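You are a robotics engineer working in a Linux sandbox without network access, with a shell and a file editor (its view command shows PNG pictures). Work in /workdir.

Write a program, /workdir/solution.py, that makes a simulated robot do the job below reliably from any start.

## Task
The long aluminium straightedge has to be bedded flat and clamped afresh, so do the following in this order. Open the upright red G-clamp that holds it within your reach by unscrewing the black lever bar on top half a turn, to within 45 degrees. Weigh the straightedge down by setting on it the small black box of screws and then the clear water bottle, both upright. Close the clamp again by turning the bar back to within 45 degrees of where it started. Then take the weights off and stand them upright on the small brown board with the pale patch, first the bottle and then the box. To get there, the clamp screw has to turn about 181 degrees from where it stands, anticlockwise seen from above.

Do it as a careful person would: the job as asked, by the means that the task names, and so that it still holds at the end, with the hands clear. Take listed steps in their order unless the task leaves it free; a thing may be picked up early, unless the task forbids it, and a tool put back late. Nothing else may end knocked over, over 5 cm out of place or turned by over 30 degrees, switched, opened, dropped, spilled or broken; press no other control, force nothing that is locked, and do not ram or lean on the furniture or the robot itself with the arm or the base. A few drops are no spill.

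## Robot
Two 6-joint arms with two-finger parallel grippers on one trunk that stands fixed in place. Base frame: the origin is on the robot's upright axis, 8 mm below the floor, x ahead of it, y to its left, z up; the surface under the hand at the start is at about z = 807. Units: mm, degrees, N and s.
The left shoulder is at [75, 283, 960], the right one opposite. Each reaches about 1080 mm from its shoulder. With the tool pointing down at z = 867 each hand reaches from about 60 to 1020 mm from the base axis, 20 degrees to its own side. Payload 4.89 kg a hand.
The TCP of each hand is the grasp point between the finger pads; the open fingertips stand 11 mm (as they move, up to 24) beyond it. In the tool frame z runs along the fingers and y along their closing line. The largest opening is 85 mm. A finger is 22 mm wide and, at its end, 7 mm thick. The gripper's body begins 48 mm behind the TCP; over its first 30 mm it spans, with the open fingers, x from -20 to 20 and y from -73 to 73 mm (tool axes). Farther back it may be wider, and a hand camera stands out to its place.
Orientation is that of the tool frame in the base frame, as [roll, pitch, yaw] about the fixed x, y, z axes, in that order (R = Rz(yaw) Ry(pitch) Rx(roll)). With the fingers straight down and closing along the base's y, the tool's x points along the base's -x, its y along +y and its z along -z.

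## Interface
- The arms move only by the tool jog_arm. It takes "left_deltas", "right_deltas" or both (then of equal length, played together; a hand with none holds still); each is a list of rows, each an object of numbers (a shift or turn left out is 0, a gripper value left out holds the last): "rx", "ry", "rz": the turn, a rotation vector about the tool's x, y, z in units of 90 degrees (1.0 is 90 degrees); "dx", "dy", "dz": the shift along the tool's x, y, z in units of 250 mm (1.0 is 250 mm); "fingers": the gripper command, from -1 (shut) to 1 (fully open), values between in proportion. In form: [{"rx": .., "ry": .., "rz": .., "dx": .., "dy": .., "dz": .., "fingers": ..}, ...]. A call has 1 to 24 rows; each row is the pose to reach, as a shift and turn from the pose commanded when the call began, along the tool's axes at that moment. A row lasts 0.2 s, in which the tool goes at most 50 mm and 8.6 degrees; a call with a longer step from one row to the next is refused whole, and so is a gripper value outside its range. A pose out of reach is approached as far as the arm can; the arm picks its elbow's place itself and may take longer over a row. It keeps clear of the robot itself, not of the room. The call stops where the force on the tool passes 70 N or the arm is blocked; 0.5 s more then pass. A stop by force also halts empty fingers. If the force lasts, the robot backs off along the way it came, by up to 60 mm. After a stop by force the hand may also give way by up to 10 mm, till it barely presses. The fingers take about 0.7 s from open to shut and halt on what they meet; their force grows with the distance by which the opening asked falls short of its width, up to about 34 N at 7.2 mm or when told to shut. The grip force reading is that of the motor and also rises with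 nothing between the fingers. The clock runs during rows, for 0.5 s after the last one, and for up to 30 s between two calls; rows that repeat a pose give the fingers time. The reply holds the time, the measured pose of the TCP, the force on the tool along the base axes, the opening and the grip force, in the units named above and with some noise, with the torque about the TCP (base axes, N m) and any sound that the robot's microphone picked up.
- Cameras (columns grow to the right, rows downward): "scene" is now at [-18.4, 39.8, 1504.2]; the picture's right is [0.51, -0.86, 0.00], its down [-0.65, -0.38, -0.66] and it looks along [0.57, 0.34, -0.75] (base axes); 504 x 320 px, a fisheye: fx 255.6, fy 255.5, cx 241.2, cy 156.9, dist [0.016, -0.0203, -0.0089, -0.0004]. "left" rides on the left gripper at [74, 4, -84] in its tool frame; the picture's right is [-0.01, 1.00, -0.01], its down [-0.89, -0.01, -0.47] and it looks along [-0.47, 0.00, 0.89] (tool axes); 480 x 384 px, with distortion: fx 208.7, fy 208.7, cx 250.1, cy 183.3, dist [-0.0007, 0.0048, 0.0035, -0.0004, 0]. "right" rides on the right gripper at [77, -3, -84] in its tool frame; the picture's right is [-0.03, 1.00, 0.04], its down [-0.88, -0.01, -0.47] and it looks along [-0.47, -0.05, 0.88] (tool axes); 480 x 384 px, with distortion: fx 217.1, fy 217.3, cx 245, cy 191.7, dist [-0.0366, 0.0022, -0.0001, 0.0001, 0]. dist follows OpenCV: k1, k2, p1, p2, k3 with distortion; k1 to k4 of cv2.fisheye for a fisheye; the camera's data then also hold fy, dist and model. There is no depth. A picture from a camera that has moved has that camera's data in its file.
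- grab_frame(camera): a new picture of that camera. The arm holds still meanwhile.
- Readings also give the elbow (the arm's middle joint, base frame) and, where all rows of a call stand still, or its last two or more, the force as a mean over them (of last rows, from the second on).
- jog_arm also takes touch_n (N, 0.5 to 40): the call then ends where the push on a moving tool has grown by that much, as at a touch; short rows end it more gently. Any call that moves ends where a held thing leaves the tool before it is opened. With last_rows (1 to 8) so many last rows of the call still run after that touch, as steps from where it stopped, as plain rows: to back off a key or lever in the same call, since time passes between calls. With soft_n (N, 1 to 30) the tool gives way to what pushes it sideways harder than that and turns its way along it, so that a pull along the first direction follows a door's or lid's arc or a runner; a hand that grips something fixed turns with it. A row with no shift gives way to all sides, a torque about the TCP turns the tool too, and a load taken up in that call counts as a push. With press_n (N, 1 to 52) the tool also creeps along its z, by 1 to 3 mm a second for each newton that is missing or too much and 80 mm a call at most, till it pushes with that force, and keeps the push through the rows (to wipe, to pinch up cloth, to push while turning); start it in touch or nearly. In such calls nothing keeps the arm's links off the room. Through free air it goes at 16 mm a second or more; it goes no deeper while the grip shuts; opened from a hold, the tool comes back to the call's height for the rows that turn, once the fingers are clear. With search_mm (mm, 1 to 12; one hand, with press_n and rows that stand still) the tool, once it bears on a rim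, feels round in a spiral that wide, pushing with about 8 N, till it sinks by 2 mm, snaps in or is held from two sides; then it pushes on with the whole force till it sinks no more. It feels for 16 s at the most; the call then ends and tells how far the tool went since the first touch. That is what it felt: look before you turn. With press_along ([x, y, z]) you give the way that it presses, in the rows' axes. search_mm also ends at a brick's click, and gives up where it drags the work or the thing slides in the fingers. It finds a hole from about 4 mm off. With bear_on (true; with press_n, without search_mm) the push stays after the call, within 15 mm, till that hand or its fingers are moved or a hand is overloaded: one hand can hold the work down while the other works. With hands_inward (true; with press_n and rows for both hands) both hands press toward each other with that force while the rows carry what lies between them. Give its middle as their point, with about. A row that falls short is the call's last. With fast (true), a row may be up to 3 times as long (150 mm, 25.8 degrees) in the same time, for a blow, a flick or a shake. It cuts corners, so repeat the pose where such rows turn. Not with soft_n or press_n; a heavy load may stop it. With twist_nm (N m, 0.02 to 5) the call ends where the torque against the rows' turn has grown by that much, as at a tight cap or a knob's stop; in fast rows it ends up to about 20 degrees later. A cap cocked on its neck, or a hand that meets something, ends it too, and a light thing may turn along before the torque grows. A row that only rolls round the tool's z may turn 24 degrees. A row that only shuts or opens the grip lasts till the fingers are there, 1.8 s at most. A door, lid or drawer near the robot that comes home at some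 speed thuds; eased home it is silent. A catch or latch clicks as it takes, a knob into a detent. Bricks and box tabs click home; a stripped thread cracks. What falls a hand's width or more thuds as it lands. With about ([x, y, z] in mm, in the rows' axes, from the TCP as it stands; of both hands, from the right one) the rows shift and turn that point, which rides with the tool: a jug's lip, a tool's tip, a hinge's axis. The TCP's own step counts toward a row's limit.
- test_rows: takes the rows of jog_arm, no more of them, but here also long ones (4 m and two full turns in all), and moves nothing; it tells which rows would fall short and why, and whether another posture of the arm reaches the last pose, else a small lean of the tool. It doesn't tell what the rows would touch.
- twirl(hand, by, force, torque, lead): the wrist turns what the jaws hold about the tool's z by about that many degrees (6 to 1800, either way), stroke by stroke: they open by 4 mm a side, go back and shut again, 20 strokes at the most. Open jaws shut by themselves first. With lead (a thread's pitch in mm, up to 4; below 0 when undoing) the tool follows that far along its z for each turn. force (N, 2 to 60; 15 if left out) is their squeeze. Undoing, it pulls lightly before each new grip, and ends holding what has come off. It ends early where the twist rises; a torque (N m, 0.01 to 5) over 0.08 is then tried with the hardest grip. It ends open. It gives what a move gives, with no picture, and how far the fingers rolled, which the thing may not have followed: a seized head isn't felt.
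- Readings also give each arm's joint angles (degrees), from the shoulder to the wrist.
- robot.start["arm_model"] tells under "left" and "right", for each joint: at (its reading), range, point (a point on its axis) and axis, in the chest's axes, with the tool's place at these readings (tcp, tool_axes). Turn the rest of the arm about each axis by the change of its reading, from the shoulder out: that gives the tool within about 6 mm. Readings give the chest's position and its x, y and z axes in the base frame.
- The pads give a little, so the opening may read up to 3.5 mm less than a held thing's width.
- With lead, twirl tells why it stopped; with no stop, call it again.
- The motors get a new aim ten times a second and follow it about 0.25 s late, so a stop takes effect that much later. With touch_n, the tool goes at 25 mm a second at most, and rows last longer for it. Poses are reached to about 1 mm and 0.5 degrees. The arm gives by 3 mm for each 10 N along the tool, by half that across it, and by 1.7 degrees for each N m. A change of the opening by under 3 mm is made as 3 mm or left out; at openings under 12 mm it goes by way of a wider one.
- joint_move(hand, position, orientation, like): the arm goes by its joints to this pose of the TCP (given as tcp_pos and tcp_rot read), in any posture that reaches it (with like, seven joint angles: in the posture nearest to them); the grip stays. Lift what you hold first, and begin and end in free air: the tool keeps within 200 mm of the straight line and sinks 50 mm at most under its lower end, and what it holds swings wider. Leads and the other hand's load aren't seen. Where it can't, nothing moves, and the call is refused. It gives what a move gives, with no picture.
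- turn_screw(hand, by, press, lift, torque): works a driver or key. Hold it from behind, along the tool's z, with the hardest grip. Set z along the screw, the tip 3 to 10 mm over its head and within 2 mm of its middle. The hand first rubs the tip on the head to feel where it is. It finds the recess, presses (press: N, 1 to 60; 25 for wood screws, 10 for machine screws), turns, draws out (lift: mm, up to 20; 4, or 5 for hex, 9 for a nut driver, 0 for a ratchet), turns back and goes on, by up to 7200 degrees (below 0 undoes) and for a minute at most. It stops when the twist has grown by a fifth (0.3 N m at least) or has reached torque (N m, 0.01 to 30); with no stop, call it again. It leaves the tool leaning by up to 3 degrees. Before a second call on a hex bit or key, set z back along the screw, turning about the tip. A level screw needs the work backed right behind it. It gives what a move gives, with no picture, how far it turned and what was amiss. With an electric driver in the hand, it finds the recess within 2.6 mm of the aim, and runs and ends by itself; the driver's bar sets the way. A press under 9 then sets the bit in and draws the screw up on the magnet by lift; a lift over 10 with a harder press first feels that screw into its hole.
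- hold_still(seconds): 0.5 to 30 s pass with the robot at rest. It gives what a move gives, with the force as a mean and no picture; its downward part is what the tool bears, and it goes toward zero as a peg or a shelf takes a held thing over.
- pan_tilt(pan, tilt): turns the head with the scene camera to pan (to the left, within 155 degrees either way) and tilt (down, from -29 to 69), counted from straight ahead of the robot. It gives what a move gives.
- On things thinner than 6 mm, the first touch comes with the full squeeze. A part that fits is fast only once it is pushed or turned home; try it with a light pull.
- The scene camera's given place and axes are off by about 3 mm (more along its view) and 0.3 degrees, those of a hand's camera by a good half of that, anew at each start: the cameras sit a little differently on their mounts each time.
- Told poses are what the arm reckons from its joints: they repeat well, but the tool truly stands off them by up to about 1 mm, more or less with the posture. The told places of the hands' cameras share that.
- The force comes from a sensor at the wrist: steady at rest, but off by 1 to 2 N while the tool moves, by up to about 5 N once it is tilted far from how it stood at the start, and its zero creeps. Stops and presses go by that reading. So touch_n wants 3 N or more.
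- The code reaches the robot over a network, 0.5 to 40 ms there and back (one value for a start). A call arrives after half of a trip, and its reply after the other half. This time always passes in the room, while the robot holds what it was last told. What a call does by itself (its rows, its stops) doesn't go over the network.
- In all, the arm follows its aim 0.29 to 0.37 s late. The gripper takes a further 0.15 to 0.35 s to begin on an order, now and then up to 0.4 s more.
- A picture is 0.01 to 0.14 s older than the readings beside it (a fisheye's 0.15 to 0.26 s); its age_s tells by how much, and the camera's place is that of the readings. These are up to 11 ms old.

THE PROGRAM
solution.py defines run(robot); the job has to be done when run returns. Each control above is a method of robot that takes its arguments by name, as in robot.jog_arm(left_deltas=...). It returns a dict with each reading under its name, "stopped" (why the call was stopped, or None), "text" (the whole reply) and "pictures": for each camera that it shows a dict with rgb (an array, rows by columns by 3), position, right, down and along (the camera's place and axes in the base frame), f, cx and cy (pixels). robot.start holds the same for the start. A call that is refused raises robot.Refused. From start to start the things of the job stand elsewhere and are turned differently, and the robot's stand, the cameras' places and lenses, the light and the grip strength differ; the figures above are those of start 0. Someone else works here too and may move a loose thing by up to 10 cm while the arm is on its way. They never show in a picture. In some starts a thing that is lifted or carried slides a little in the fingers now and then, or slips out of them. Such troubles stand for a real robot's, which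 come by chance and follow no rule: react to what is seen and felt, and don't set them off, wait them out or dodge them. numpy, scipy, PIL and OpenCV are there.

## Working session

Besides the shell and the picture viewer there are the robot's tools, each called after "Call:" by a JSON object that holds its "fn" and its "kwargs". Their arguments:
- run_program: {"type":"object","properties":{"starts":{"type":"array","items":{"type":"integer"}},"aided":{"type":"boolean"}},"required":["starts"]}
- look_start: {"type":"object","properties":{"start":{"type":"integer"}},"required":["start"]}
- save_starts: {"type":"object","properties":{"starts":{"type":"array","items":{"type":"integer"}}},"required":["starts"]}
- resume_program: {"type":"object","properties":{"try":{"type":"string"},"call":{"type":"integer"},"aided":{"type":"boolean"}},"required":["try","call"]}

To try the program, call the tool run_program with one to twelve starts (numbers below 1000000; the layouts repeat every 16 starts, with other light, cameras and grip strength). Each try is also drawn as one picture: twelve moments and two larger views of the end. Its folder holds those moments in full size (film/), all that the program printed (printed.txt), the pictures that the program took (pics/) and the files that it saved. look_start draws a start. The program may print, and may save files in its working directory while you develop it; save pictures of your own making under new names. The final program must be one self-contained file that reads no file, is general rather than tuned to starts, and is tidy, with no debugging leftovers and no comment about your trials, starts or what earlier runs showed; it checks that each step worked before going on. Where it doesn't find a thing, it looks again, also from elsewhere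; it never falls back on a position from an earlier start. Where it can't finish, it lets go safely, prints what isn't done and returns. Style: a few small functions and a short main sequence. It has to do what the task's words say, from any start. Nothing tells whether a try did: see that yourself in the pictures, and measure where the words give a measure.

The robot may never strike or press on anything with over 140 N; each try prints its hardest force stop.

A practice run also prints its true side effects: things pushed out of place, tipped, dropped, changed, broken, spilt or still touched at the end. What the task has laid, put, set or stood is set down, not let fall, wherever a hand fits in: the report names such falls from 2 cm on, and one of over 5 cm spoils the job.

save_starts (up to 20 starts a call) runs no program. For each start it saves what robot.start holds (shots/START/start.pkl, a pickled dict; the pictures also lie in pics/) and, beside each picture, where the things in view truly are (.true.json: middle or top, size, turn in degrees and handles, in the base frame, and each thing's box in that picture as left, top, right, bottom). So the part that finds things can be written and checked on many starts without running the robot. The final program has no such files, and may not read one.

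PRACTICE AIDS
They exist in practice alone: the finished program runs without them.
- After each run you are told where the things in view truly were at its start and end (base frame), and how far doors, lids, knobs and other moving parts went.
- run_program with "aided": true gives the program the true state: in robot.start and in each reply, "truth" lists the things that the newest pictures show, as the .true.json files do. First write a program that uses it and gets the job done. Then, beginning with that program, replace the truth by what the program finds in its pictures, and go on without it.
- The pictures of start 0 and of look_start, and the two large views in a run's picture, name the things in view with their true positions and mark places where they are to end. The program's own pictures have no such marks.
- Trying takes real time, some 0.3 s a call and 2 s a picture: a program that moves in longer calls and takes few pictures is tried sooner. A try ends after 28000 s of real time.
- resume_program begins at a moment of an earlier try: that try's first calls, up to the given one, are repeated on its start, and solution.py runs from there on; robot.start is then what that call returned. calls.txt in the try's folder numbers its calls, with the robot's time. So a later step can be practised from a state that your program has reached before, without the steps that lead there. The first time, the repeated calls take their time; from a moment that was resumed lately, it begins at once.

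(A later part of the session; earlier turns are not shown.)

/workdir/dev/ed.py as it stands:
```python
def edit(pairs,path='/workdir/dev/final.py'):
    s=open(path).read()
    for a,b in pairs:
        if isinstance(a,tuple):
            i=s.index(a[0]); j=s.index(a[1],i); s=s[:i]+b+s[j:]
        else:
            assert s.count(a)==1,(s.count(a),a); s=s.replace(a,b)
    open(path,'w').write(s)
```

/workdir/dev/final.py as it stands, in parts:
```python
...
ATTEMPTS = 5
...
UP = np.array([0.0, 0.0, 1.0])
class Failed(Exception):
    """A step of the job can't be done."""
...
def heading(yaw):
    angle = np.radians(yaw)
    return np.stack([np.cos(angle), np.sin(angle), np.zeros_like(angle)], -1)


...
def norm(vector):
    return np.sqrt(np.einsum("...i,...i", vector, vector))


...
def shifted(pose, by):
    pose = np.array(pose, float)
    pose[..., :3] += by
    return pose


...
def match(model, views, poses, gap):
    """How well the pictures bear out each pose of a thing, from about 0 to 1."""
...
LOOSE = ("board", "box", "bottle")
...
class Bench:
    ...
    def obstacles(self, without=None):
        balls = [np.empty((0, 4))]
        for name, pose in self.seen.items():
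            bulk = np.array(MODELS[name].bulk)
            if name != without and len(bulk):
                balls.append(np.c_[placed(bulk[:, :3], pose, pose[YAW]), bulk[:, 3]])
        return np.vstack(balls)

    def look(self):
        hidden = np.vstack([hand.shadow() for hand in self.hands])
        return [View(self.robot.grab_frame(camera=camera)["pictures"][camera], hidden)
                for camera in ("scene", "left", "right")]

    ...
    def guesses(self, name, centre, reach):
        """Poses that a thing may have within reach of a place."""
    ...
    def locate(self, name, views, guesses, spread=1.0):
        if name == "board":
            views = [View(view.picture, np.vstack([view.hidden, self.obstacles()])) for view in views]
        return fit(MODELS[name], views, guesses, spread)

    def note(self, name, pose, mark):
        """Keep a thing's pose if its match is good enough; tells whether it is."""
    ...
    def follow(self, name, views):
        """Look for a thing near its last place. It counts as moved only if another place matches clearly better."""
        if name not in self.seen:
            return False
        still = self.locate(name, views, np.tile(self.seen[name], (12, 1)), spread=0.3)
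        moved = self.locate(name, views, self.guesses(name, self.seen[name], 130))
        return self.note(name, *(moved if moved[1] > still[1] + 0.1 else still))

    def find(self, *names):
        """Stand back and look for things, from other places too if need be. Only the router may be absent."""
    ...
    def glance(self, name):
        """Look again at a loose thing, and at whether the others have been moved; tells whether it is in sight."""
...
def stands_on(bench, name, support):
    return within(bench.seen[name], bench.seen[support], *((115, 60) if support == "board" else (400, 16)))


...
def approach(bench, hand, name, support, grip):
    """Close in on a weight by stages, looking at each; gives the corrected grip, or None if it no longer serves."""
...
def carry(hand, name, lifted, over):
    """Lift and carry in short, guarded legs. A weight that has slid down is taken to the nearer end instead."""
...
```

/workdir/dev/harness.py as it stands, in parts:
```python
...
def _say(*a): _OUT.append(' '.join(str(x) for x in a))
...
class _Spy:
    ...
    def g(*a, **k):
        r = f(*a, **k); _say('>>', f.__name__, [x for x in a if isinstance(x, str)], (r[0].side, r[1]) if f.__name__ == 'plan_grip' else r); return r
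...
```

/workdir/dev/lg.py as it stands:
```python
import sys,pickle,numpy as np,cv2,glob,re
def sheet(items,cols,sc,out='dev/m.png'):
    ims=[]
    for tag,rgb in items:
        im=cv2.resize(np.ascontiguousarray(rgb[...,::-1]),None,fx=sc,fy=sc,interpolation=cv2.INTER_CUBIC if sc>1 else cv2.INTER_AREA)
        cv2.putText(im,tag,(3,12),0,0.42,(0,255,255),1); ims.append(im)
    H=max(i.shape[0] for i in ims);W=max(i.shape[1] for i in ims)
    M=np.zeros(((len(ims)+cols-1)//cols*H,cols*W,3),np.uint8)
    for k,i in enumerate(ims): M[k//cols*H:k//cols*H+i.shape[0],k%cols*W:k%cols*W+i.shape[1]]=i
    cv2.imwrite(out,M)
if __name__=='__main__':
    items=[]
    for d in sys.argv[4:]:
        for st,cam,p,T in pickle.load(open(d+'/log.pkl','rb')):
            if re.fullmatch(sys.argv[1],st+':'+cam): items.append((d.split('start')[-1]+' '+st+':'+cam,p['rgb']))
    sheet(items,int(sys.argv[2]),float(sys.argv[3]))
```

```bash
cd /workdir; grep -E "FIT|LOOK|>>" runs/011_start110/log.txt | sed -n 1,70p | cut -c1-150
```

```text
  LOOK 0 run.find.
   FIT 0 straightedge 0.54 ok [800.  20. 799.   2.] err [ 0.   1.5 -1.6  0.1] 0.4s
   FIT 0 clamp 0.66 ok [ 547.   12. 1037.  132.   61.   -2.    3.] err [ 2.2 -0.4 -2.6  1.9  1.4 -2.4  2.7] 1.1s
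   FIT 0 router 0.53 ok [ 541. -283.  786.  -35.] err [ 8.1  9.1 -4.6 -1.6] 1.8s
   FIT 0 board 0.51 ok [647. 382. 814.   3.] err [-0.7  0.   0.8 -0. ] 2.9s
   FIT 0 box 0.50 ok [ 803. -179.  792.   76.] err [ 6.   1.2 -3.2  1. ] 1.8s
   FIT 0 bottle 0.56 ok [ 966. -157.  786.    0.] err [12.2  3.4 -9. ] 0.4s
  LOOK 1 inspect_clamp.follow_clamp.
   FIT 1 clamp 0.64 ok [ 546.   10. 1036.  131.   60.   -2.    1.] err [ 1.  -2.5 -4.1  0.7  0.1 -2.2  1.4] 0.4s
  LOOK 2 work_bar.follow_clamp.
   FIT 2 clamp 0.47 ok [ 539.   13. 1039.  139.  140.    3.   -4.] err [-5.   0.8 -0.5 -0.8  0.3  1.7 -4.2] 0.2s
  LOOK 3 work_bar.follow_clamp.
   FIT 3 clamp 0.59 ok [ 547.   13. 1037.  141.  239.   -2.    0.] err [ 2.2  2.9 -2.1  0.5 -0.3 -1.5 -1.1] 0.2s
  LOOK 4 work_bar.follow_clamp.
   FIT 4 clamp 0.65 ok [ 546.   11. 1037.  141.  250.   -0.    5.] err [ 1.1  0.7 -2.9  1.1 -1.2 -0.5  3. ] 0.2s
>> work_bar [] None
  LOOK 5 inspect_clamp.follow_clamp.
   FIT 5 clamp 0.64 ok [ 532.   17. 1035.  140.  252.   12.   -6.] err [ 0.4 -2.3 -6.   0.3  0.2 -1.5  1.3] 0.4s
  LOOK 6 put.find.
   FIT 6 straightedge 0.55 ok [800.  20. 799.   2.] err [ 0.   1.5 -2.2  0.1] 0.1s
   FIT 6 straightedge 0.55 ok [800.  20. 799.   2.] err [ 0.   1.4 -1.8  0.1] 0.2s
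   FIT 6 board 0.51 ok [648. 383. 813.   3.] err [-0.3  0.6 -0.1 -0.1] 0.1s
   FIT 6 board 0.52 ok [647. 382. 814.   3.] err [-0.9  0.4  0.9 -0.3] 0.3s
   FIT 6 box 0.49 ok [ 803. -179.  792.   76.] err [ 5.7  0.8 -2.9  0.7] 0.2s
   FIT 6 box 0.49 ok [ 803. -179.  792.   76.] err [ 5.8  1.1 -3.3  0.8] 0.3s
   FIT 6 bottle 0.56 ok [ 966. -156.  786.    0.] err [12.3  3.6 -8.9] 0.1s
   FIT 6 bottle 0.56 ok [ 967. -156.  786.    0.] err [12.6  3.7 -9.1] 0.1s
>> plan_grip ['box', 'straightedge'] ('right', array([ 802.7, -179.2,  819.8,   75.7,  -10. ]))
  LOOK 7 approach.glance.box
   FIT 7 board 0.50 ok [648. 382. 812.   3.] err [ 0.1  0.4 -1.1 -0.2] 0.1s
   FIT 7 board 0.52 ok [647. 382. 814.   3.] err [-1.   0.1  1.3 -0.2] 0.3s
   FIT 7 bottle 0.38 ok [ 960. -162.  789.    0.] err [ 6.2 -2.3 -5.6] 0.1s
   FIT 7 bottle 0.39 ok [ 956. -163.  794.    0.] err [ 1.7 -2.5 -1.3] 0.1s
   FIT 7 box 0.52 ok [ 797. -180.  792.   75.] err [-0.4 -0.3 -3.2  0.1] 0.2s
   FIT 7 box 0.52 ok [ 797. -180.  792.   75.] err [-0.5 -0.3 -3.1  0.2] 0.3s
  LOOK 8 approach.glance.box
   FIT 8 board 0.50 ok [648. 382. 812.   3.] err [-0.2  0.1 -0.6  0.2] 0.2s
   FIT 8 board 0.50 ok [647. 382. 813.   3.] err [-0.7  0.4  0.3  0. ] 0.3s
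   FIT 8 bottle 0.15 UNSEEN [ 960. -159.  794.    0.] err [ 6.4  0.9 -1.1] 0.1s
   FIT 8 bottle 0.30 ok [ 891. -173.  796.    0.] err [-62.8 -12.8   0.9] 0.1s
   FIT 8 box 0.59 ok [ 798. -181.  793.   75.] err [ 1.  -0.7 -1.7 -0.2] 0.2s
   FIT 8 box 0.60 ok [ 798. -181.  793.   75.] err [ 0.8 -0.6 -1.6 -0.3] 0.3s
>> approach ['box', 'straightedge'] None
>> transfer ['box', 'straightedge'] None
  LOOK 9 put.find.
   FIT 9 straightedge 0.55 ok [800.  20. 799.   2.] err [ 0.   1.5 -1.8  0.1] 0.1s
   FIT 9 straightedge 0.55 ok [800.  20. 799.   2.] err [ 0.   1.5 -1.7  0.1] 0.2s
   FIT 9 board 0.51 ok [648. 382. 812.   3.] err [ 0.1  0.2 -1.2 -0.2] 0.2s
   FIT 9 board 0.52 ok [648. 383. 813.   3.] err [-0.4  0.5 -0.  -0.2] 0.3s
   FIT 9 box 0.49 ok [ 801. -178.  793.   79.] err [ 3.6  1.5 -1.6  3.9] 0.2s
   FIT 9 box 0.49 ok [ 800. -178.  794.   79.] err [ 3.2  1.8 -1.1  4. ] 0.3s
   FIT 9 bottle 0.04 UNSEEN [ 902. -188.  793.    0.] err [-52.4 -28.1  -2.1] 0.1s
   FIT 9 bottle 0.56 ok [ 967. -157.  786.    0.] err [13.2  3.4 -8.6] 0.2s
>> plan_grip ['box', 'straightedge'] ('right', array([ 800.6, -178.5,  820.2,   78.9,  -10. ]))
  LOOK 10 approach.glance.box
   FIT 10 board 0.50 ok [648. 383. 812.   3.] err [ 0.   0.7 -0.7 -0.1] 0.2s
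   FIT 10 board 0.50 ok [648. 382. 812.   3.] err [ 0.   0.5 -0.9 -0.1] 0.3s
   FIT 10 bottle 0.49 ok [ 948. -163.  794.    0.] err [-6.3 -2.7 -1.4] 0.1s
   FIT 10 bottle 0.49 ok [ 947. -163.  793.    0.] err [-6.9 -2.9 -2.4] 0.1s
   FIT 10 box 0.52 ok [ 797. -180.  792.   75.] err [-0.2 -0.2 -3.   0.3] 0.2s
   FIT 10 box 0.52 ok [ 797. -180.  792.   76.] err [-0.2  0.1 -3.3  0.6] 0.3s
  LOOK 11 approach.glance.box
   FIT 11 board 0.50 ok [648. 383. 812.   3.] err [-0.2  0.8 -0.6 -0.2] 0.2s
   FIT 11 board 0.51 ok [647. 382. 814.   3.] err [-1.   0.5  1.  -0.3] 0.3s
   FIT 11 bottle 0.18 UNSEEN [ 960. -160.  795.    0.] err [ 5.6 -0.1 -0.1] 0.1s
   FIT 11 bottle 0.33 ok [ 893. -173.  797.    0.] err [-61.2 -13.2   1.7] 0.2s
   FIT 11 box 0.61 ok [ 798. -181.  794.   74.] err [ 0.6 -0.9 -0.7 -0.6] 0.2s
   FIT 11 box 0.62 ok [ 797. -181.  795.   75.] err [ 0.3 -1.2  0.5 -0.2] 0.3s
>> approach ['box', 'straightedge'] None
>> transfer ['box', 'straightedge'] None
```

```bash
cd /workdir; OMP_NUM_THREADS=1 python dev/lk.py 1.0 110:0,7,8; for d in runs/011_*; do echo $d $(grep -c "transfer" $d/log.txt) $(grep -c "carry.*False" $d/log.txt) $(grep -c "approach.*None" $d/log.txt) $(grep -c "work_bar \[" $d/log.txt); done
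```

```text
runs/011_start104 7 1 0 2
runs/011_start105 6 0 0 2
runs/011_start109 6 0 0 2
runs/011_start110 10 0 10 1
runs/011_start111 6 0 0 2
runs/011_start112 6 0 0 2
runs/011_start113 6 0 0 2
runs/011_start114 6 0 0 2
runs/011_start115 6 0 0 2
runs/011_start118 6 0 0 2
runs/011_start119 6 0 0 2
runs/011_start120 7 1 0 2
```

View /workdir/dev/m.png

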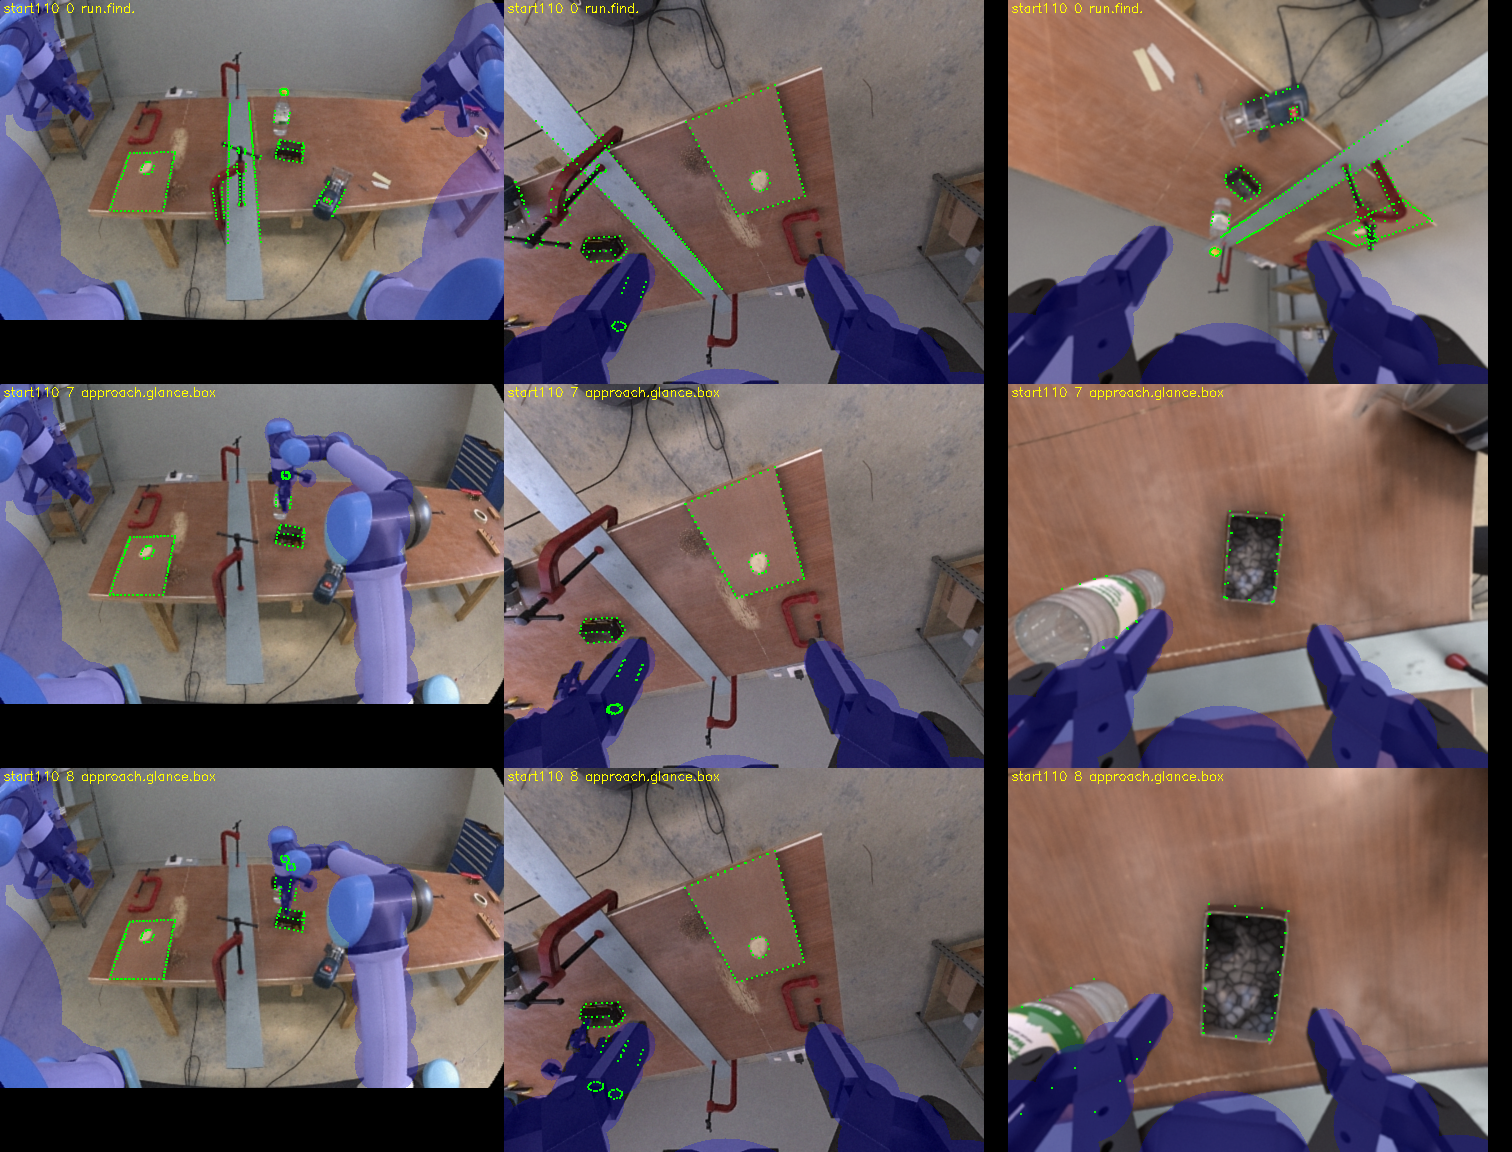

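```bash
cd /workdir; for s in 104 120; do grep -B9 -A6 "carry.*False" runs/011_start$s/log.txt | cut -c1-260; echo; done
```

```text
   FIT 7 bottle 0.59 ok [ 907. -140.  794.    0.] err [-8.6 -4.6  3.7] 0.1s
   FIT 7 box 0.63 ok [754. -23. 793.  10.] err [-0.6 -1.7  3.1 -0.2] 0.2s
   FIT 7 box 0.63 ok [755. -23. 794.  10.] err [-0.5 -1.7  3.9 -0.4] 0.3s
>> approach ['box', 'straightedge'] [754.4 -22.7 819.6   9.8 -10. ]
 81.0 l [766. -20. 889.] w85.2 g0 F[ 0.1 -0.2  0. ]  [755, -21, 816] 10 0 | [916, -135, 897] -9 0 | [659, 362, 799] 168 0 3835.9
 85.3 l [754. -23. 820.] w85.2 g0 F[ 0.3  0.5 -0.6]  [755, -21, 816] 10 0 | [916, -135, 897] -9 0 | [659, 362, 799] 168 0 3835.9
 86.6 l [755. -23. 820.] w70.5 g29 F[-0.6  2.2  2.1]  [755, -23, 816] 10 0 | [916, -135, 897] -9 0 | [659, 362, 799] 168 0 3835.9
 88.9 l [754. -22. 850.] w70.5 g29 F[ 0.9  0.2 -6. ]  [754, -22, 847] 10 1 | [916, -135, 897] -9 0 | [659, 362, 799] 168 0 3835.9
 90.9 l [757.   3. 851.] w71.7 g0 F[0.7 0.9 0. ] STOP stopped in row 4 (left hand): the force on the tool changed by as much as was asked; the commanded pose now li [756, 7, 820] 7 5 | [916, -135, 897] -9 0 | [659, 362, 799] 168 0 3835.9
>> carry ['box'] False
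 92.4 l [756.   3. 851.] w84.9 g0 F[ 0.2  0.2 -0.6]  [756, 5, 820] 7 5 | [916, -135, 897] -9 0 | [659, 362, 799] 168 0 3835.9
 94.9 l [772.   4. 939.] w84.9 g0 F[-0.4  0.4 -0.3]  [756, 5, 820] 7 5 | [916, -135, 897] -9 0 | [659, 362, 799] 168 0 3835.9
>> transfer ['box', 'straightedge'] None
 98.5 l [ 651.   75. 1160.] w84.9 g0 F[-0.2 -0.5 -0.5]  [756, 5, 820] 7 5 | [916, -135, 897] -9 0 | [659, 362, 799] 168 0 3835.9
102.0 l [ 472.  402. 1230.] w84.9 g0 F[ 0.4  0.  -0.8]  [756, 5, 820] 7 5 | [916, -135, 897] -9 0 | [659, 362, 799] 168 0 3835.9
  LOOK 8 put.find.

   FIT 26 bottle 0.43 ok [739. 336. 807. -37.] err [-0.7 -8.9 -1.4] 0.1s
   FIT 26 bottle 0.42 ok [735. 325. 811.   0.] err [ -4.8 -20.3   2.9] 0.1s
   FIT 26 box 0.68 ok [764.  81. 796.   2.] err [ 1.2 -2.8 -0.3  0. ] 0.2s
   FIT 26 box 0.69 ok [764.  81. 796.   2.] err [ 1.1 -2.9  0.3  0.4] 0.3s
>> approach ['box', 'board'] [764.2  81.2 821.7   2.  -10. ]
299.6 l [776.  81. 891.] w85.2 g0 F[-0.3 -0.9 -0.5]  [763, 84, 822] 2 0 | [740, 345, 915] 7 0 | [659, 362, 799] 168 0 3653.4
303.9 l [765.  82. 822.] w85.2 g0 F[-0.2 -0.6 -0.9]  [763, 84, 822] 2 0 | [740, 345, 915] 7 0 | [659, 362, 799] 168 0 3653.4
305.4 l [765.  82. 823.] w70.4 g40 F[ 0.3 -1.4  0.6]  [763, 82, 822] 2 0 | [740, 345, 915] 7 0 | [659, 362, 799] 168 0 3653.4
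307.9 l [764.  82. 858.] w65.7 g35 F[-0.5 -1.1 -6.8]  [762, 82, 835] 2 0 | [740, 345, 915] 7 0 | [659, 362, 799] 168 0 3653.4
>> carry ['box'] False
310.7 l [764.  82. 845.] w65.7 g36 F[ 0.  -0.6 -5.6] STOP stopped in row 11 (left hand): the force on the tool changed by as much as was asked; the commanded pose now l [762, 82, 822] 2 0 | [740, 345, 915] 7 0 | [659, 362, 799] 168 0 3653.4
311.9 l [764.  82. 845.] w85.2 g0 F[-0.3 -1.  -0.3]  [762, 82, 822] 2 0 | [740, 345, 915] 7 0 | [659, 362, 799] 168 0 3653.4
314.4 l [780.  82. 934.] w85.2 g0 F[-0.4 -0.6 -1.3]  [762, 82, 822] 2 0 | [740, 345, 915] 7 0 | [659, 362, 799] 168 0 3653.4
>> transfer ['box', 'board'] None
318.1 l [ 653.  141. 1160.] w85.2 g0 F[-0.1 -0.7 -1. ]  [762, 82, 822] 2 0 | [740, 345, 915] 7 0 | [659, 362, 799] 168 0 3653.4
321.2 l [ 471.  399. 1230.] w85.2 g0 F[0.6 0.  2. ]  [762, 82, 822] 2 0 | [740, 345, 915] 7 0 | [659, 362, 799] 168 0 3653.4
```

```bash
cd /workdir; cat > dev/sl2.py <<'E'
import re,glob,sys,numpy as np
for d in sorted(sum((glob.glob(a) for a in sys.argv[1:]),[])):
    cur=None;out=[];rows=[]
    for l in open(d+'/log.txt'):
        m=re.match(r">> approach \['(\w+)', '(\w+)'\] \[",l)
        if m: cur=m[1];rows=[];continue
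        if l.startswith('>> transfer') and cur:
            if rows:
                r=np.array(rows);rel=r[:,1]-r[0,1];j=np.where(abs(np.diff(rel))>2.5)[0]
                out.append('%s%s tilt%d'%(cur[:3],[('t+%.0f'%(r[i+1,0]-r[0,0]),int(rel[i+1]-rel[i])) for i in j],r[:,2].max()))
            cur=None
        m=re.match(r"\s*([\d.]+) [lr] \[\s*(\S+)\s+(\S+)\s+(\S+)\s*\] w([\d.]+) g(-?\d+)",l)
        if m and cur and float(m[5])<80:
            o=re.findall(r"\[(-?\d+), (-?\d+), (-?\d+)\] (-?\d+) ([\d.]+)",l)[cur=='bottle']
            rows.append((float(m[1]),float(o[2])-float(m[4]),float(o[4])))
    print(d[5:],' | '.join(out).replace("'",''))
E
python dev/sl2.py 'runs/009*' 'runs/01*'
```

```text
009_start100 
009_start101 
009_start102 
010_start100 box[] tilt0 | bot[] tilt0 | bot[] tilt1 | box[] tilt0
010_start101 box[] tilt1 | bot[] tilt1 | bot[] tilt0 | box[] tilt0
010_start103 box[] tilt1 | bot[] tilt1 | bot[] tilt0 | box[] tilt1
010_start104 box[] tilt1 | bot[] tilt1 | bot[] tilt1 | box[(t+30, -3)] tilt1
010_start105 box[] tilt1 | bot[] tilt1 | bot[] tilt2 | box[] tilt1
010_start106 box[] tilt0 | bot[] tilt1 | bot[] tilt1 | box[] tilt1
010_start107 box[] tilt1 | bot[] tilt1 | bot[] tilt1 | box[] tilt1
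010_start108 box[] tilt1 | bot[] tilt1 | bot[] tilt1 | box[] tilt1
011_start104 box[(t+4, -28)] tilt5 | box[] tilt5 | bot[(t+9, -5)] tilt2 | bot[] tilt1 | box[] tilt1
011_start105 box[] tilt1 | bot[] tilt1 | bot[] tilt1 | box[] tilt1
011_start109 box[] tilt0 | bot[] tilt1 | bot[] tilt1 | box[] tilt1
011_start110 
011_start111 box[] tilt0 | bot[] tilt1 | bot[] tilt1 | box[] tilt1
011_start112 box[(t+6, -6)] tilt1 | bot[] tilt1 | bot[] tilt1 | box[] tilt1
011_start113 box[] tilt1 | bot[] tilt1 | bot[] tilt1 | box[] tilt1
011_start114 box[] tilt1 | bot[] tilt0 | bot[] tilt1 | box[] tilt0
011_start115 box[] tilt1 | bot[] tilt1 | bot[] tilt0 | box[] tilt1
011_start118 box[] tilt0 | bot[] tilt1 | bot[] tilt1 | box[] tilt1
011_start119 box[] tilt1 | bot[] tilt1 | bot[] tilt1 | box[] tilt1
011_start120 box[] tilt1 | bot[] tilt1 | bot[] tilt0 | box[(t+2, -22)] tilt0 | box[] tilt0
```

```bash
cd /workdir; cat > /tmp/e.py <<'E'
import sys; sys.path.insert(0,'/workdir/dev')
from ed import edit
edit([
(('    def follow(self','    def find(self'),'''    def follow(self, name, views, doubt=0.0):
        """Look for a thing near its last place. It counts as moved only if another place matches clearly better."""
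        if name not in self.seen:
            return False
        still = self.locate(name, views, np.tile(self.seen[name], (12, 1)), spread=0.3)
        moved = self.locate(name, views, self.guesses(name, self.seen[name], 130))
        pose, mark = moved if moved[1] > still[1] + 0.1 else still
        return self.note(name, pose, mark - doubt)

'''),
(('    def glance(self','\n\n# ---------------------------------------------------------------- the clamp'),'''    def glance(self, name):
        """Look again at a loose thing, and at whether the others have plainly been moved; tells whether it is in sight."""
        views = self.look()
        for other in LOOSE:
            before = self.seen[other]
            if other != name and self.follow(other, views, doubt=0.14) and norm((self.seen[other] - before)[:2]) < 45:
                self.seen[other] = before
        return self.follow(name, views)
'''),
('''def plan_grip(bench, name, support):
    """The hand and grip that leave the most room for the whole transfer, the nearer hand if it can."""''',
'''def plan_grip(bench, name, support, failures):
    """The nearer hand if it can, and the grip that leaves it the most room; after repeated failures, another grip."""'''),
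('''            return hand, max(options, key=lambda option: option[0])[1]''','''            return hand, sorted(options, key=lambda option: -option[0])[failures // 2 % len(options)][1]'''),
('''def transfer(bench, name, support):''','''def transfer(bench, name, support, failures):'''),
('''plan_grip(bench, name, support)
    grip =''','''plan_grip(bench, name, support, failures)
    grip ='''),
(('def put(','\n\n# ---------------------------------------------------------------- the job'),'''def put(bench, names, support):
    """See to it that the named weights stand upright on a support, in that order."""
    tried = []
    while True:
        bench.find("straightedge", *LOOSE)
        name = next((name for name in names if not stands_on(bench, name, support)), None)
        if name is None:
            return
        if tried.count(name) > ATTEMPTS:
            raise Failed(f"I can't get the {name} onto the {support}")
        transfer(bench, name, support, tried.count(name))
        tried.append(name)
'''),
])
E
python /tmp/e.py
cat > dev/trouble.py <<'E'


# ================================================================ development: stale sightings, to exercise the re-looking
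_rng = np.random.default_rng(int(time.time() * 1000) % 100000)
_transfer = transfer
def transfer(bench, name, support, failures):
    if failures == 0:
        who = 'board' if (support == 'board' and name == 'bottle') else name
        for _ in range(100):
            by = heading(_rng.uniform(0, 360)) * _rng.uniform(50, 100)
            p = shifted(bench.seen[who], by); o = bench.obstacles(without=who)
            if (norm(p[:3] + 30 * UP - o[:, :3]) > o[:, 3] + 60).all(): break
        bench.seen[who] = p
        _say('>> STALE', who, by)
    try:
        return _transfer(bench, name, support, failures)
    except Failed as e:
        _say('>> FAILED', e)
        if failures: raise
E
cat dev/final.py dev/harness.py dev/trouble.py > solution.py; python -c "import solution"
```

```text
(no output)
```

Call:
{"fn": "run_program", "kwargs": {"starts": [110,121,122,123,124,133], "aided": true}}

```text
start 110: the program ran to its end; ended at 401 s after 264 calls; force stops 0; side effects: none; picture: runs/012_start110/film.png
truly, at the start (base frame, mm): clamp screw middle [545.0, 12.0, 960.0], turned to 3655.5 degrees (shut 0.0, open 16650.0); box of wood screws middle [797.0, -180.0, 821.0], turned -105.0 degrees; aluminium straightedge middle [818.0, 19.0, 798.0], turned -88.0 degrees; water bottle middle [954.0, -160.0, 901.0], turned -50.0 degrees; laminated test board middle [648.0, 382.0, 804.0], turned -177.0 degrees; near g-clamp middle [516.0, 46.0, 860.0], turned -50.0 degrees
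truly, at the end (base frame, mm): clamp screw middle [541.0, 7.0, 960.0], turned to 3656.6 degrees (shut 0.0, open 16650.0); box of wood screws middle [577.0, 374.0, 839.0], turned 93.0 degrees; aluminium straightedge middle [818.0, 19.0, 798.0], turned -88.0 degrees; water bottle middle [698.0, 336.0, 919.0], turned -44.0 degrees; laminated test board middle [648.0, 382.0, 804.0], turned -177.0 degrees; lid middle [698.0, 336.0, 1023.0], turned -44.0 degrees; depth wheel middle [548.0, -320.0, 874.0], turned to -0.0 degrees (shut -160.0, open 91.0); base clamp knob middle [580.0, -282.0, 878.0], turned to -0.0 degrees (shut 0.0, open 180.0); router switch middle [505.0, -265.0, 864.0], turned to -12.0 degrees (shut -12.0, open 12.0); router base middle [587.0, -318.0, 834.0], slid to -0.0 (shut -14.0, open 8.0); trim router middle [533.0, -292.0, 831.0], turned 57.0 degrees; collet nut middle [609.0, -333.0, 835.0], turned to 240.0 degrees (shut 0.0, open 240.0); spindle lock middle [556.0, -254.0, 826.0], slid to 0.0 (shut 0.0, open 12.0)
truly, parts that move: clamp screw turns from 0 (shut) to 16650 (open) degrees: 3655.5 at the start, 3655.5 to 3837.9 on the way, 3656.6 at the end; depth wheel turns from -160 (shut) to 91 (open) degrees: -0 at the start, -0 to -0 on the way, -0 at the end; base clamp knob turns from 0 (shut) to 180 (open) degrees: -0 at the start, -0 to -0 on the way, -0 at the end; router switch turns from -12 (shut) to 12 (open) degrees: -12 at the start, -12 to -12 on the way, -12 at the end; router base slides from -14 (shut) to 8 (open) mm: -0 at the start, -0 to -0 on the way, -0 at the end; spindle lock slides from 0 (shut) to 12 (open) mm: 0 at the start, 0 to 0 on the way, 0 at the end; collet nut turns from 0 (shut) to 240 (open) degrees: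 240 at the start, 240 to 240 on the way, 240 at the end; clamp pad slides from 0 (shut) to 185 (open) mm: 40.6 at the start, 40.6 to 42.6 on the way, 40.6 at the end

start 121: the program ran to its end; ended at 384 s after 254 calls; force stops 0; side effects: none; picture: runs/012_start121/film.png
truly, at the start (base frame, mm): clamp screw middle [519.0, 42.0, 960.0], turned to 3655.5 degrees (shut 0.0, open 16650.0); box of wood screws middle [756.0, -112.0, 821.0], turned -100.0 degrees; aluminium straightedge middle [791.0, 29.0, 797.0], turned -92.0 degrees; water bottle middle [899.0, -210.0, 901.0], turned -26.0 degrees; laminated test board middle [666.0, 389.0, 804.0], turned 37.0 degrees; near g-clamp middle [492.0, 79.0, 860.0], turned -54.0 degrees; router switch middle [458.0, -230.0, 864.0], turned to -12.0 degrees (shut -12.0, open 12.0); base clamp knob middle [532.0, -253.0, 878.0], turned to -0.0 degrees (shut 0.0, open 180.0)
truly, at the end (base frame, mm): clamp screw middle [515.0, 39.0, 960.0], turned to 3657.2 degrees (shut 0.0, open 16650.0); box of wood screws middle [618.0, 353.0, 839.0], turned 98.0 degrees; aluminium straightedge middle [791.0, 29.0, 797.0], turned -92.0 degrees; water bottle middle [724.0, 443.0, 919.0], turned -9.0 degrees; laminated test board middle [666.0, 389.0, 804.0], turned 37.0 degrees; lid middle [724.0, 443.0, 1023.0], turned -9.0 degrees; depth wheel middle [497.0, -289.0, 874.0], turned to -0.0 degrees (shut -160.0, open 91.0); base clamp knob middle [532.0, -253.0, 878.0], turned to -0.0 degrees (shut 0.0, open 180.0); router switch middle [458.0, -230.0, 864.0], turned to -12.0 degrees (shut -12.0, open 12.0); collet nut middle [557.0, -306.0, 835.0], turned to 240.0 degrees (shut 0.0, open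 240.0); router spindle middle [551.0, -302.0, 835.0], turned to 0.0 degrees (shut 0.0, open 360.0); router base middle [535.0, -290.0, 834.0], slid to -0.0 (shut -14.0, open 8.0); trim router middle [484.0, -259.0, 831.0], turned 52.0 degrees; spindle lock middle [510.0, -223.0, 826.0], slid to 0.0 (shut 0.0, open 12.0)
truly, parts that move: clamp screw turns from 0 (shut) to 16650 (open) degrees: 3655.5 at the start, 3655.5 to 3835.3 on the way, 3657.2 at the end; router switch turns from -12 (shut) to 12 (open) degrees: -12 at the start, -12 to -12 on the way, -12 at the end; base clamp knob turns from 0 (shut) to 180 (open) degrees: -0 at the start, -0 to -0 on the way, -0 at the end; depth wheel turns from -160 (shut) to 91 (open) degrees: -0 at the start, -0 to -0 on the way, -0 at the end; collet nut turns from 0 (shut) to 240 (open) degrees: 240 at the start, 240 to 240 on the way, 240 at the end; router base slides from -14 (shut) to 8 (open) mm: -0 at the start, -0 to -0 on the way, -0 at the end; spindle lock slides from 0 (shut) to 12 (open) mm: 0 at the start, 0 to 0 on the way, 0 at the end; router spindle turns from 0 (shut) to 360 (open) degrees: 0 at the start, 0 to 0 on the way, 0 at the end

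start 122: the program ran to its end; ended at 381 s after 251 calls; force stops 0; side effects: none; picture: runs/012_start122/film.png
truly, at the start (base frame, mm): clamp screw middle [553.0, 68.0, 968.0], turned to 3655.5 degrees (shut 0.0, open 16650.0); box of wood screws middle [660.0, -73.0, 829.0], turned -24.0 degrees; aluminium straightedge middle [826.0, 77.0, 806.0], turned -88.0 degrees; water bottle middle [898.0, -145.0, 909.0], turned 76.0 degrees; laminated test board middle [705.0, 287.0, 812.0], turned 90.0 degrees; near g-clamp middle [524.0, 103.0, 868.0], turned -50.0 degrees; clamp pad middle [553.0, 68.0, 815.0], slid to 40.6 (shut 0.0, open 185.0); router switch middle [515.0, -208.0, 872.0], turned to -12.0 degrees (shut -12.0, open 12.0)
truly, at the end (base frame, mm): clamp screw middle [550.0, 65.0, 968.0], turned to 3656.6 degrees (shut 0.0, open 16650.0); box of wood screws middle [703.0, 229.0, 847.0], turned 45.0 degrees; aluminium straightedge middle [826.0, 76.0, 806.0], turned -88.0 degrees; water bottle middle [700.0, 368.0, 927.0], turned 97.0 degrees; laminated test board middle [705.0, 287.0, 812.0], turned 90.0 degrees; lid middle [700.0, 368.0, 1031.0], turned 97.0 degrees; depth wheel middle [558.0, -264.0, 882.0], turned to -0.0 degrees (shut -160.0, open 91.0); base clamp knob middle [590.0, -225.0, 886.0], turned to -0.0 degrees (shut 0.0, open 180.0); router switch middle [515.0, -208.0, 872.0], turned to -12.0 degrees (shut -12.0, open 12.0); router base middle [597.0, -261.0, 842.0], slid to -0.0 (shut -14.0, open 8.0); collet nut middle [619.0, -276.0, 843.0], turned to 240.0 degrees (shut 0.0, open 240.0); trim router middle [543.0, -235.0, 839.0], turned 57.0 degrees
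truly, parts that move: clamp screw turns from 0 (shut) to 16650 (open) degrees: 3655.5 at the start, 3655.5 to 3838.9 on the way, 3656.6 at the end; clamp pad slides from 0 (shut) to 185 (open) mm: 40.6 at the start, 40.6 to 75 on the way, 40.6 at the end; router switch turns from -12 (shut) to 12 (open) degrees: -12 at the start, -12 to -12 on the way, -12 at the end; depth wheel turns from -160 (shut) to 91 (open) degrees: -0 at the start, -0 to -0 on the way, -0 at the end; base clamp knob turns from 0 (shut) to 180 (open) degrees: -0 at the start, -0 to -0 on the way, -0 at the end; router base slides from -14 (shut) to 8 (open) mm: -0 at the start, -0 to -0 on the way, -0 at the end; collet nut turns from 0 (shut) to 240 (open) degrees: 240 at the start, 240 to 240 on the way, 240 at the end; spindle lock slides from 0 (shut) to 12 (open) mm: 0 at the start, 0 to 0 on the way, 0 at the end

start 123: the program ran to its end; ended at 380 s after 246 calls; force stops 0; side effects: none; picture: runs/012_start123/film.png
truly, at the start (base frame, mm): clamp screw middle [533.0, 116.0, 956.0], turned to 3655.5 degrees (shut 0.0, open 16650.0); box of wood screws middle [699.0, -88.0, 817.0], turned -51.0 degrees; aluminium straightedge middle [805.0, 135.0, 794.0], turned -86.0 degrees; water bottle middle [909.0, -168.0, 897.0], turned -3.0 degrees; laminated test board middle [602.0, 519.0, 800.0], turned 80.0 degrees; near g-clamp middle [502.0, 149.0, 856.0], turned -48.0 degrees; router switch middle [505.0, -162.0, 860.0], turned to -12.0 degrees (shut -12.0, open 12.0); base clamp knob middle [581.0, -176.0, 874.0], turned to -0.0 degrees (shut 0.0, open 180.0); depth wheel middle [550.0, -216.0, 870.0], turned to -0.0 degrees (shut -160.0, open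 91.0); clamp pad middle [533.0, 116.0, 803.0], slid to 40.6 (shut 0.0, open 185.0)
truly, at the end (base frame, mm): clamp screw middle [529.0, 112.0, 956.0], turned to 3654.7 degrees (shut 0.0, open 16650.0); box of wood screws middle [590.0, 459.0, 835.0], turned -9.0 degrees; aluminium straightedge middle [805.0, 135.0, 794.0], turned -85.0 degrees; water bottle middle [614.0, 599.0, 915.0], turned 12.0 degrees; laminated test board middle [602.0, 519.0, 800.0], turned 80.0 degrees; lid middle [614.0, 599.0, 1019.0], turned 12.0 degrees; depth wheel middle [550.0, -216.0, 870.0], turned to -0.0 degrees (shut -160.0, open 91.0); base clamp knob middle [581.0, -176.0, 874.0], turned to -0.0 degrees (shut 0.0, open 180.0); router switch middle [505.0, -162.0, 860.0], turned to -12.0 degrees (shut -12.0, open 12.0); near g-clamp middle [507.0, 151.0, 856.0], turned -60.0 degrees
truly, parts that move: clamp screw turns from 0 (shut) to 16650 (open) degrees: 3655.5 at the start, 3654.6 to 3838.2 on the way, 3654.7 at the end; router switch turns from -12 (shut) to 12 (open) degrees: -12 at the start, -12 to -12 on the way, -12 at the end; base clamp knob turns from 0 (shut) to 180 (open) degrees: -0 at the start, -0 to -0 on the way, -0 at the end; depth wheel turns from -160 (shut) to 91 (open) degrees: -0 at the start, -0 to -0 on the way, -0 at the end; clamp pad slides from 0 (shut) to 185 (open) mm: 40.6 at the start, 40.6 to 75 on the way, 40.6 at the end; spindle lock slides from 0 (shut) to 12 (open) mm: 0 at the start, 0 to 0 on the way, 0 at the end; router base slides from -14 (shut) to 8 (open) mm: -0 at the start, -0 to -0 on the way, -0 at the end; router spindle turns from 0 (shut) to 360 (open) degrees: 0 at the start, 0 to 0 on the way, 0 at the end

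start 124: the program ran to its end; ended at 367 s after 246 calls; force stops 0; side effects: none; picture: runs/012_start124/film.png
truly, at the start (base frame, mm): clamp screw middle [568.0, 23.0, 957.0], turned to 3655.5 degrees (shut 0.0, open 16650.0); box of wood screws middle [819.0, -139.0, 818.0], turned 59.0 degrees; aluminium straightedge middle [841.0, 16.0, 795.0], turned -91.0 degrees; water bottle middle [1037.0, -158.0, 898.0], turned 7.0 degrees; laminated test board middle [956.0, 236.0, 801.0], turned 161.0 degrees; near g-clamp middle [541.0, 59.0, 857.0], turned -53.0 degrees
truly, at the end (base frame, mm): clamp screw middle [565.0, 20.0, 957.0], turned to 3648.8 degrees (shut 0.0, open 16650.0); box of wood screws middle [901.0, 255.0, 836.0], turned -18.0 degrees; aluminium straightedge middle [841.0, 16.0, 795.0], turned -91.0 degrees; water bottle middle [1029.0, 210.0, 916.0], turned 23.0 degrees; laminated test board middle [956.0, 236.0, 801.0], turned 161.0 degrees; depth wheel middle [554.0, -309.0, 871.0], turned to -0.0 degrees (shut -160.0, open 91.0); base clamp knob middle [589.0, -272.0, 875.0], turned to -0.0 degrees (shut 0.0, open 180.0); router switch middle [514.0, -251.0, 861.0], turned to -12.0 degrees (shut -12.0, open 12.0); router base middle [593.0, -308.0, 831.0], slid to -0.0 (shut -14.0, open 8.0); trim router middle [541.0, -279.0, 828.0], turned 54.0 degrees; collet nut middle [615.0, -324.0, 832.0], turned to 240.0 degrees (shut 0.0, open 240.0); spindle lock middle [566.0, -242.0, 823.0], slid to 0.0 (shut 0.0, open 12.0)
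truly, parts that move: clamp screw turns from 0 (shut) to 16650 (open) degrees: 3655.5 at the start, 3648.7 to 3835.8 on the way, 3648.8 at the end; depth wheel turns from -160 (shut) to 91 (open) degrees: -0 at the start, -0 to -0 on the way, -0 at the end; base clamp knob turns from 0 (shut) to 180 (open) degrees: -0 at the start, -0 to -0 on the way, -0 at the end; router switch turns from -12 (shut) to 12 (open) degrees: -12 at the start, -12 to -12 on the way, -12 at the end; router base slides from -14 (shut) to 8 (open) mm: -0 at the start, -0 to -0 on the way, -0 at the end; spindle lock slides from 0 (shut) to 12 (open) mm: 0 at the start, 0 to 0 on the way, 0 at the end; collet nut turns from 0 (shut) to 240 (open) degrees: 240 at the start, 240 to 240 on the way, 240 at the end; clamp pad slides from 0 (shut) to 185 (open) mm: 40.6 at the start, 40.6 to 42.6 on the way, 40.6 at the end

start 133: the program ran to its end; ended at 355 s after 233 calls; force stops 0; side effects: none; picture: runs/012_start133/film.png
truly, at the start (base frame, mm): clamp screw middle [530.0, 37.0, 972.0], turned to 3655.5 degrees (shut 0.0, open 16650.0); box of wood screws middle [679.0, -229.0, 833.0], turned 5.0 degrees; aluminium straightedge middle [803.0, 40.0, 809.0], turned -89.0 degrees; water bottle middle [851.0, -137.0, 913.0], turned 119.0 degrees; laminated test board middle [604.0, 311.0, 816.0], turned -82.0 degrees; router switch middle [486.0, -238.0, 876.0], turned to -12.0 degrees (shut -12.0, open 12.0); near g-clamp middle [502.0, 72.0, 872.0], turned -51.0 degrees; base clamp knob middle [561.0, -256.0, 890.0], turned to -0.0 degrees (shut 0.0, open 180.0); depth wheel middle [528.0, -295.0, 886.0], turned to -0.0 degrees (shut -160.0, open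 91.0)
truly, at the end (base frame, mm): clamp screw middle [527.0, 35.0, 972.0], turned to 3650.9 degrees (shut 0.0, open 16650.0); box of wood screws middle [614.0, 249.0, 851.0], turned 10.0 degrees; aluminium straightedge middle [803.0, 40.0, 809.0], turned -89.0 degrees; water bottle middle [590.0, 391.0, 931.0], turned 125.0 degrees; laminated test board middle [604.0, 311.0, 816.0], turned -82.0 degrees; lid middle [590.0, 391.0, 1035.0], turned 125.0 degrees; depth wheel middle [528.0, -295.0, 886.0], turned to -0.0 degrees (shut -160.0, open 91.0); base clamp knob middle [561.0, -256.0, 890.0], turned to -0.0 degrees (shut 0.0, open 180.0); router switch middle [486.0, -238.0, 876.0], turned to -12.0 degrees (shut -12.0, open 12.0); router base middle [567.0, -293.0, 846.0], slid to -0.0 (shut -14.0, open 8.0); router spindle middle [583.0, -304.0, 847.0], turned to 0.0 degrees (shut 0.0, open 360.0); collet nut middle [589.0, -308.0, 847.0], turned to 240.0 degrees (shut 0.0, open 240.0); trim router middle [513.0, -266.0, 843.0], turned 56.0 degrees; spindle lock middle [537.0, -228.0, 838.0], slid to 0.0 (shut 0.0, open 12.0); v-groove router bit middle [627.0, -417.0, 810.0], turned -49.0 degrees
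truly, parts that move: clamp screw turns from 0 (shut) to 16650 (open) degrees: 3655.5 at the start, 3650.8 to 3832.5 on the way, 3650.9 at the end; router switch turns from -12 (shut) to 12 (open) degrees: -12 at the start, -12 to -12 on the way, -12 at the end; base clamp knob turns from 0 (shut) to 180 (open) degrees: -0 at the start, -0 to -0 on the way, -0 at the end; depth wheel turns from -160 (shut) to 91 (open) degrees: -0 at the start, -0 to -0 on the way, -0 at the end; router base slides from -14 (shut) to 8 (open) mm: -0 at the start, -0 to -0 on the way, -0 at the end; spindle lock slides from 0 (shut) to 12 (open) mm: 0 at the start, 0 to 0 on the way, 0 at the end; router spindle turns from 0 (shut) to 360 (open) degrees: 0 at the start, 0 to 0 on the way, 0 at the end; collet nut turns from 0 (shut) to 240 (open) degrees: 240 at the start, 240 to 240 on the way, 240 at the end
```

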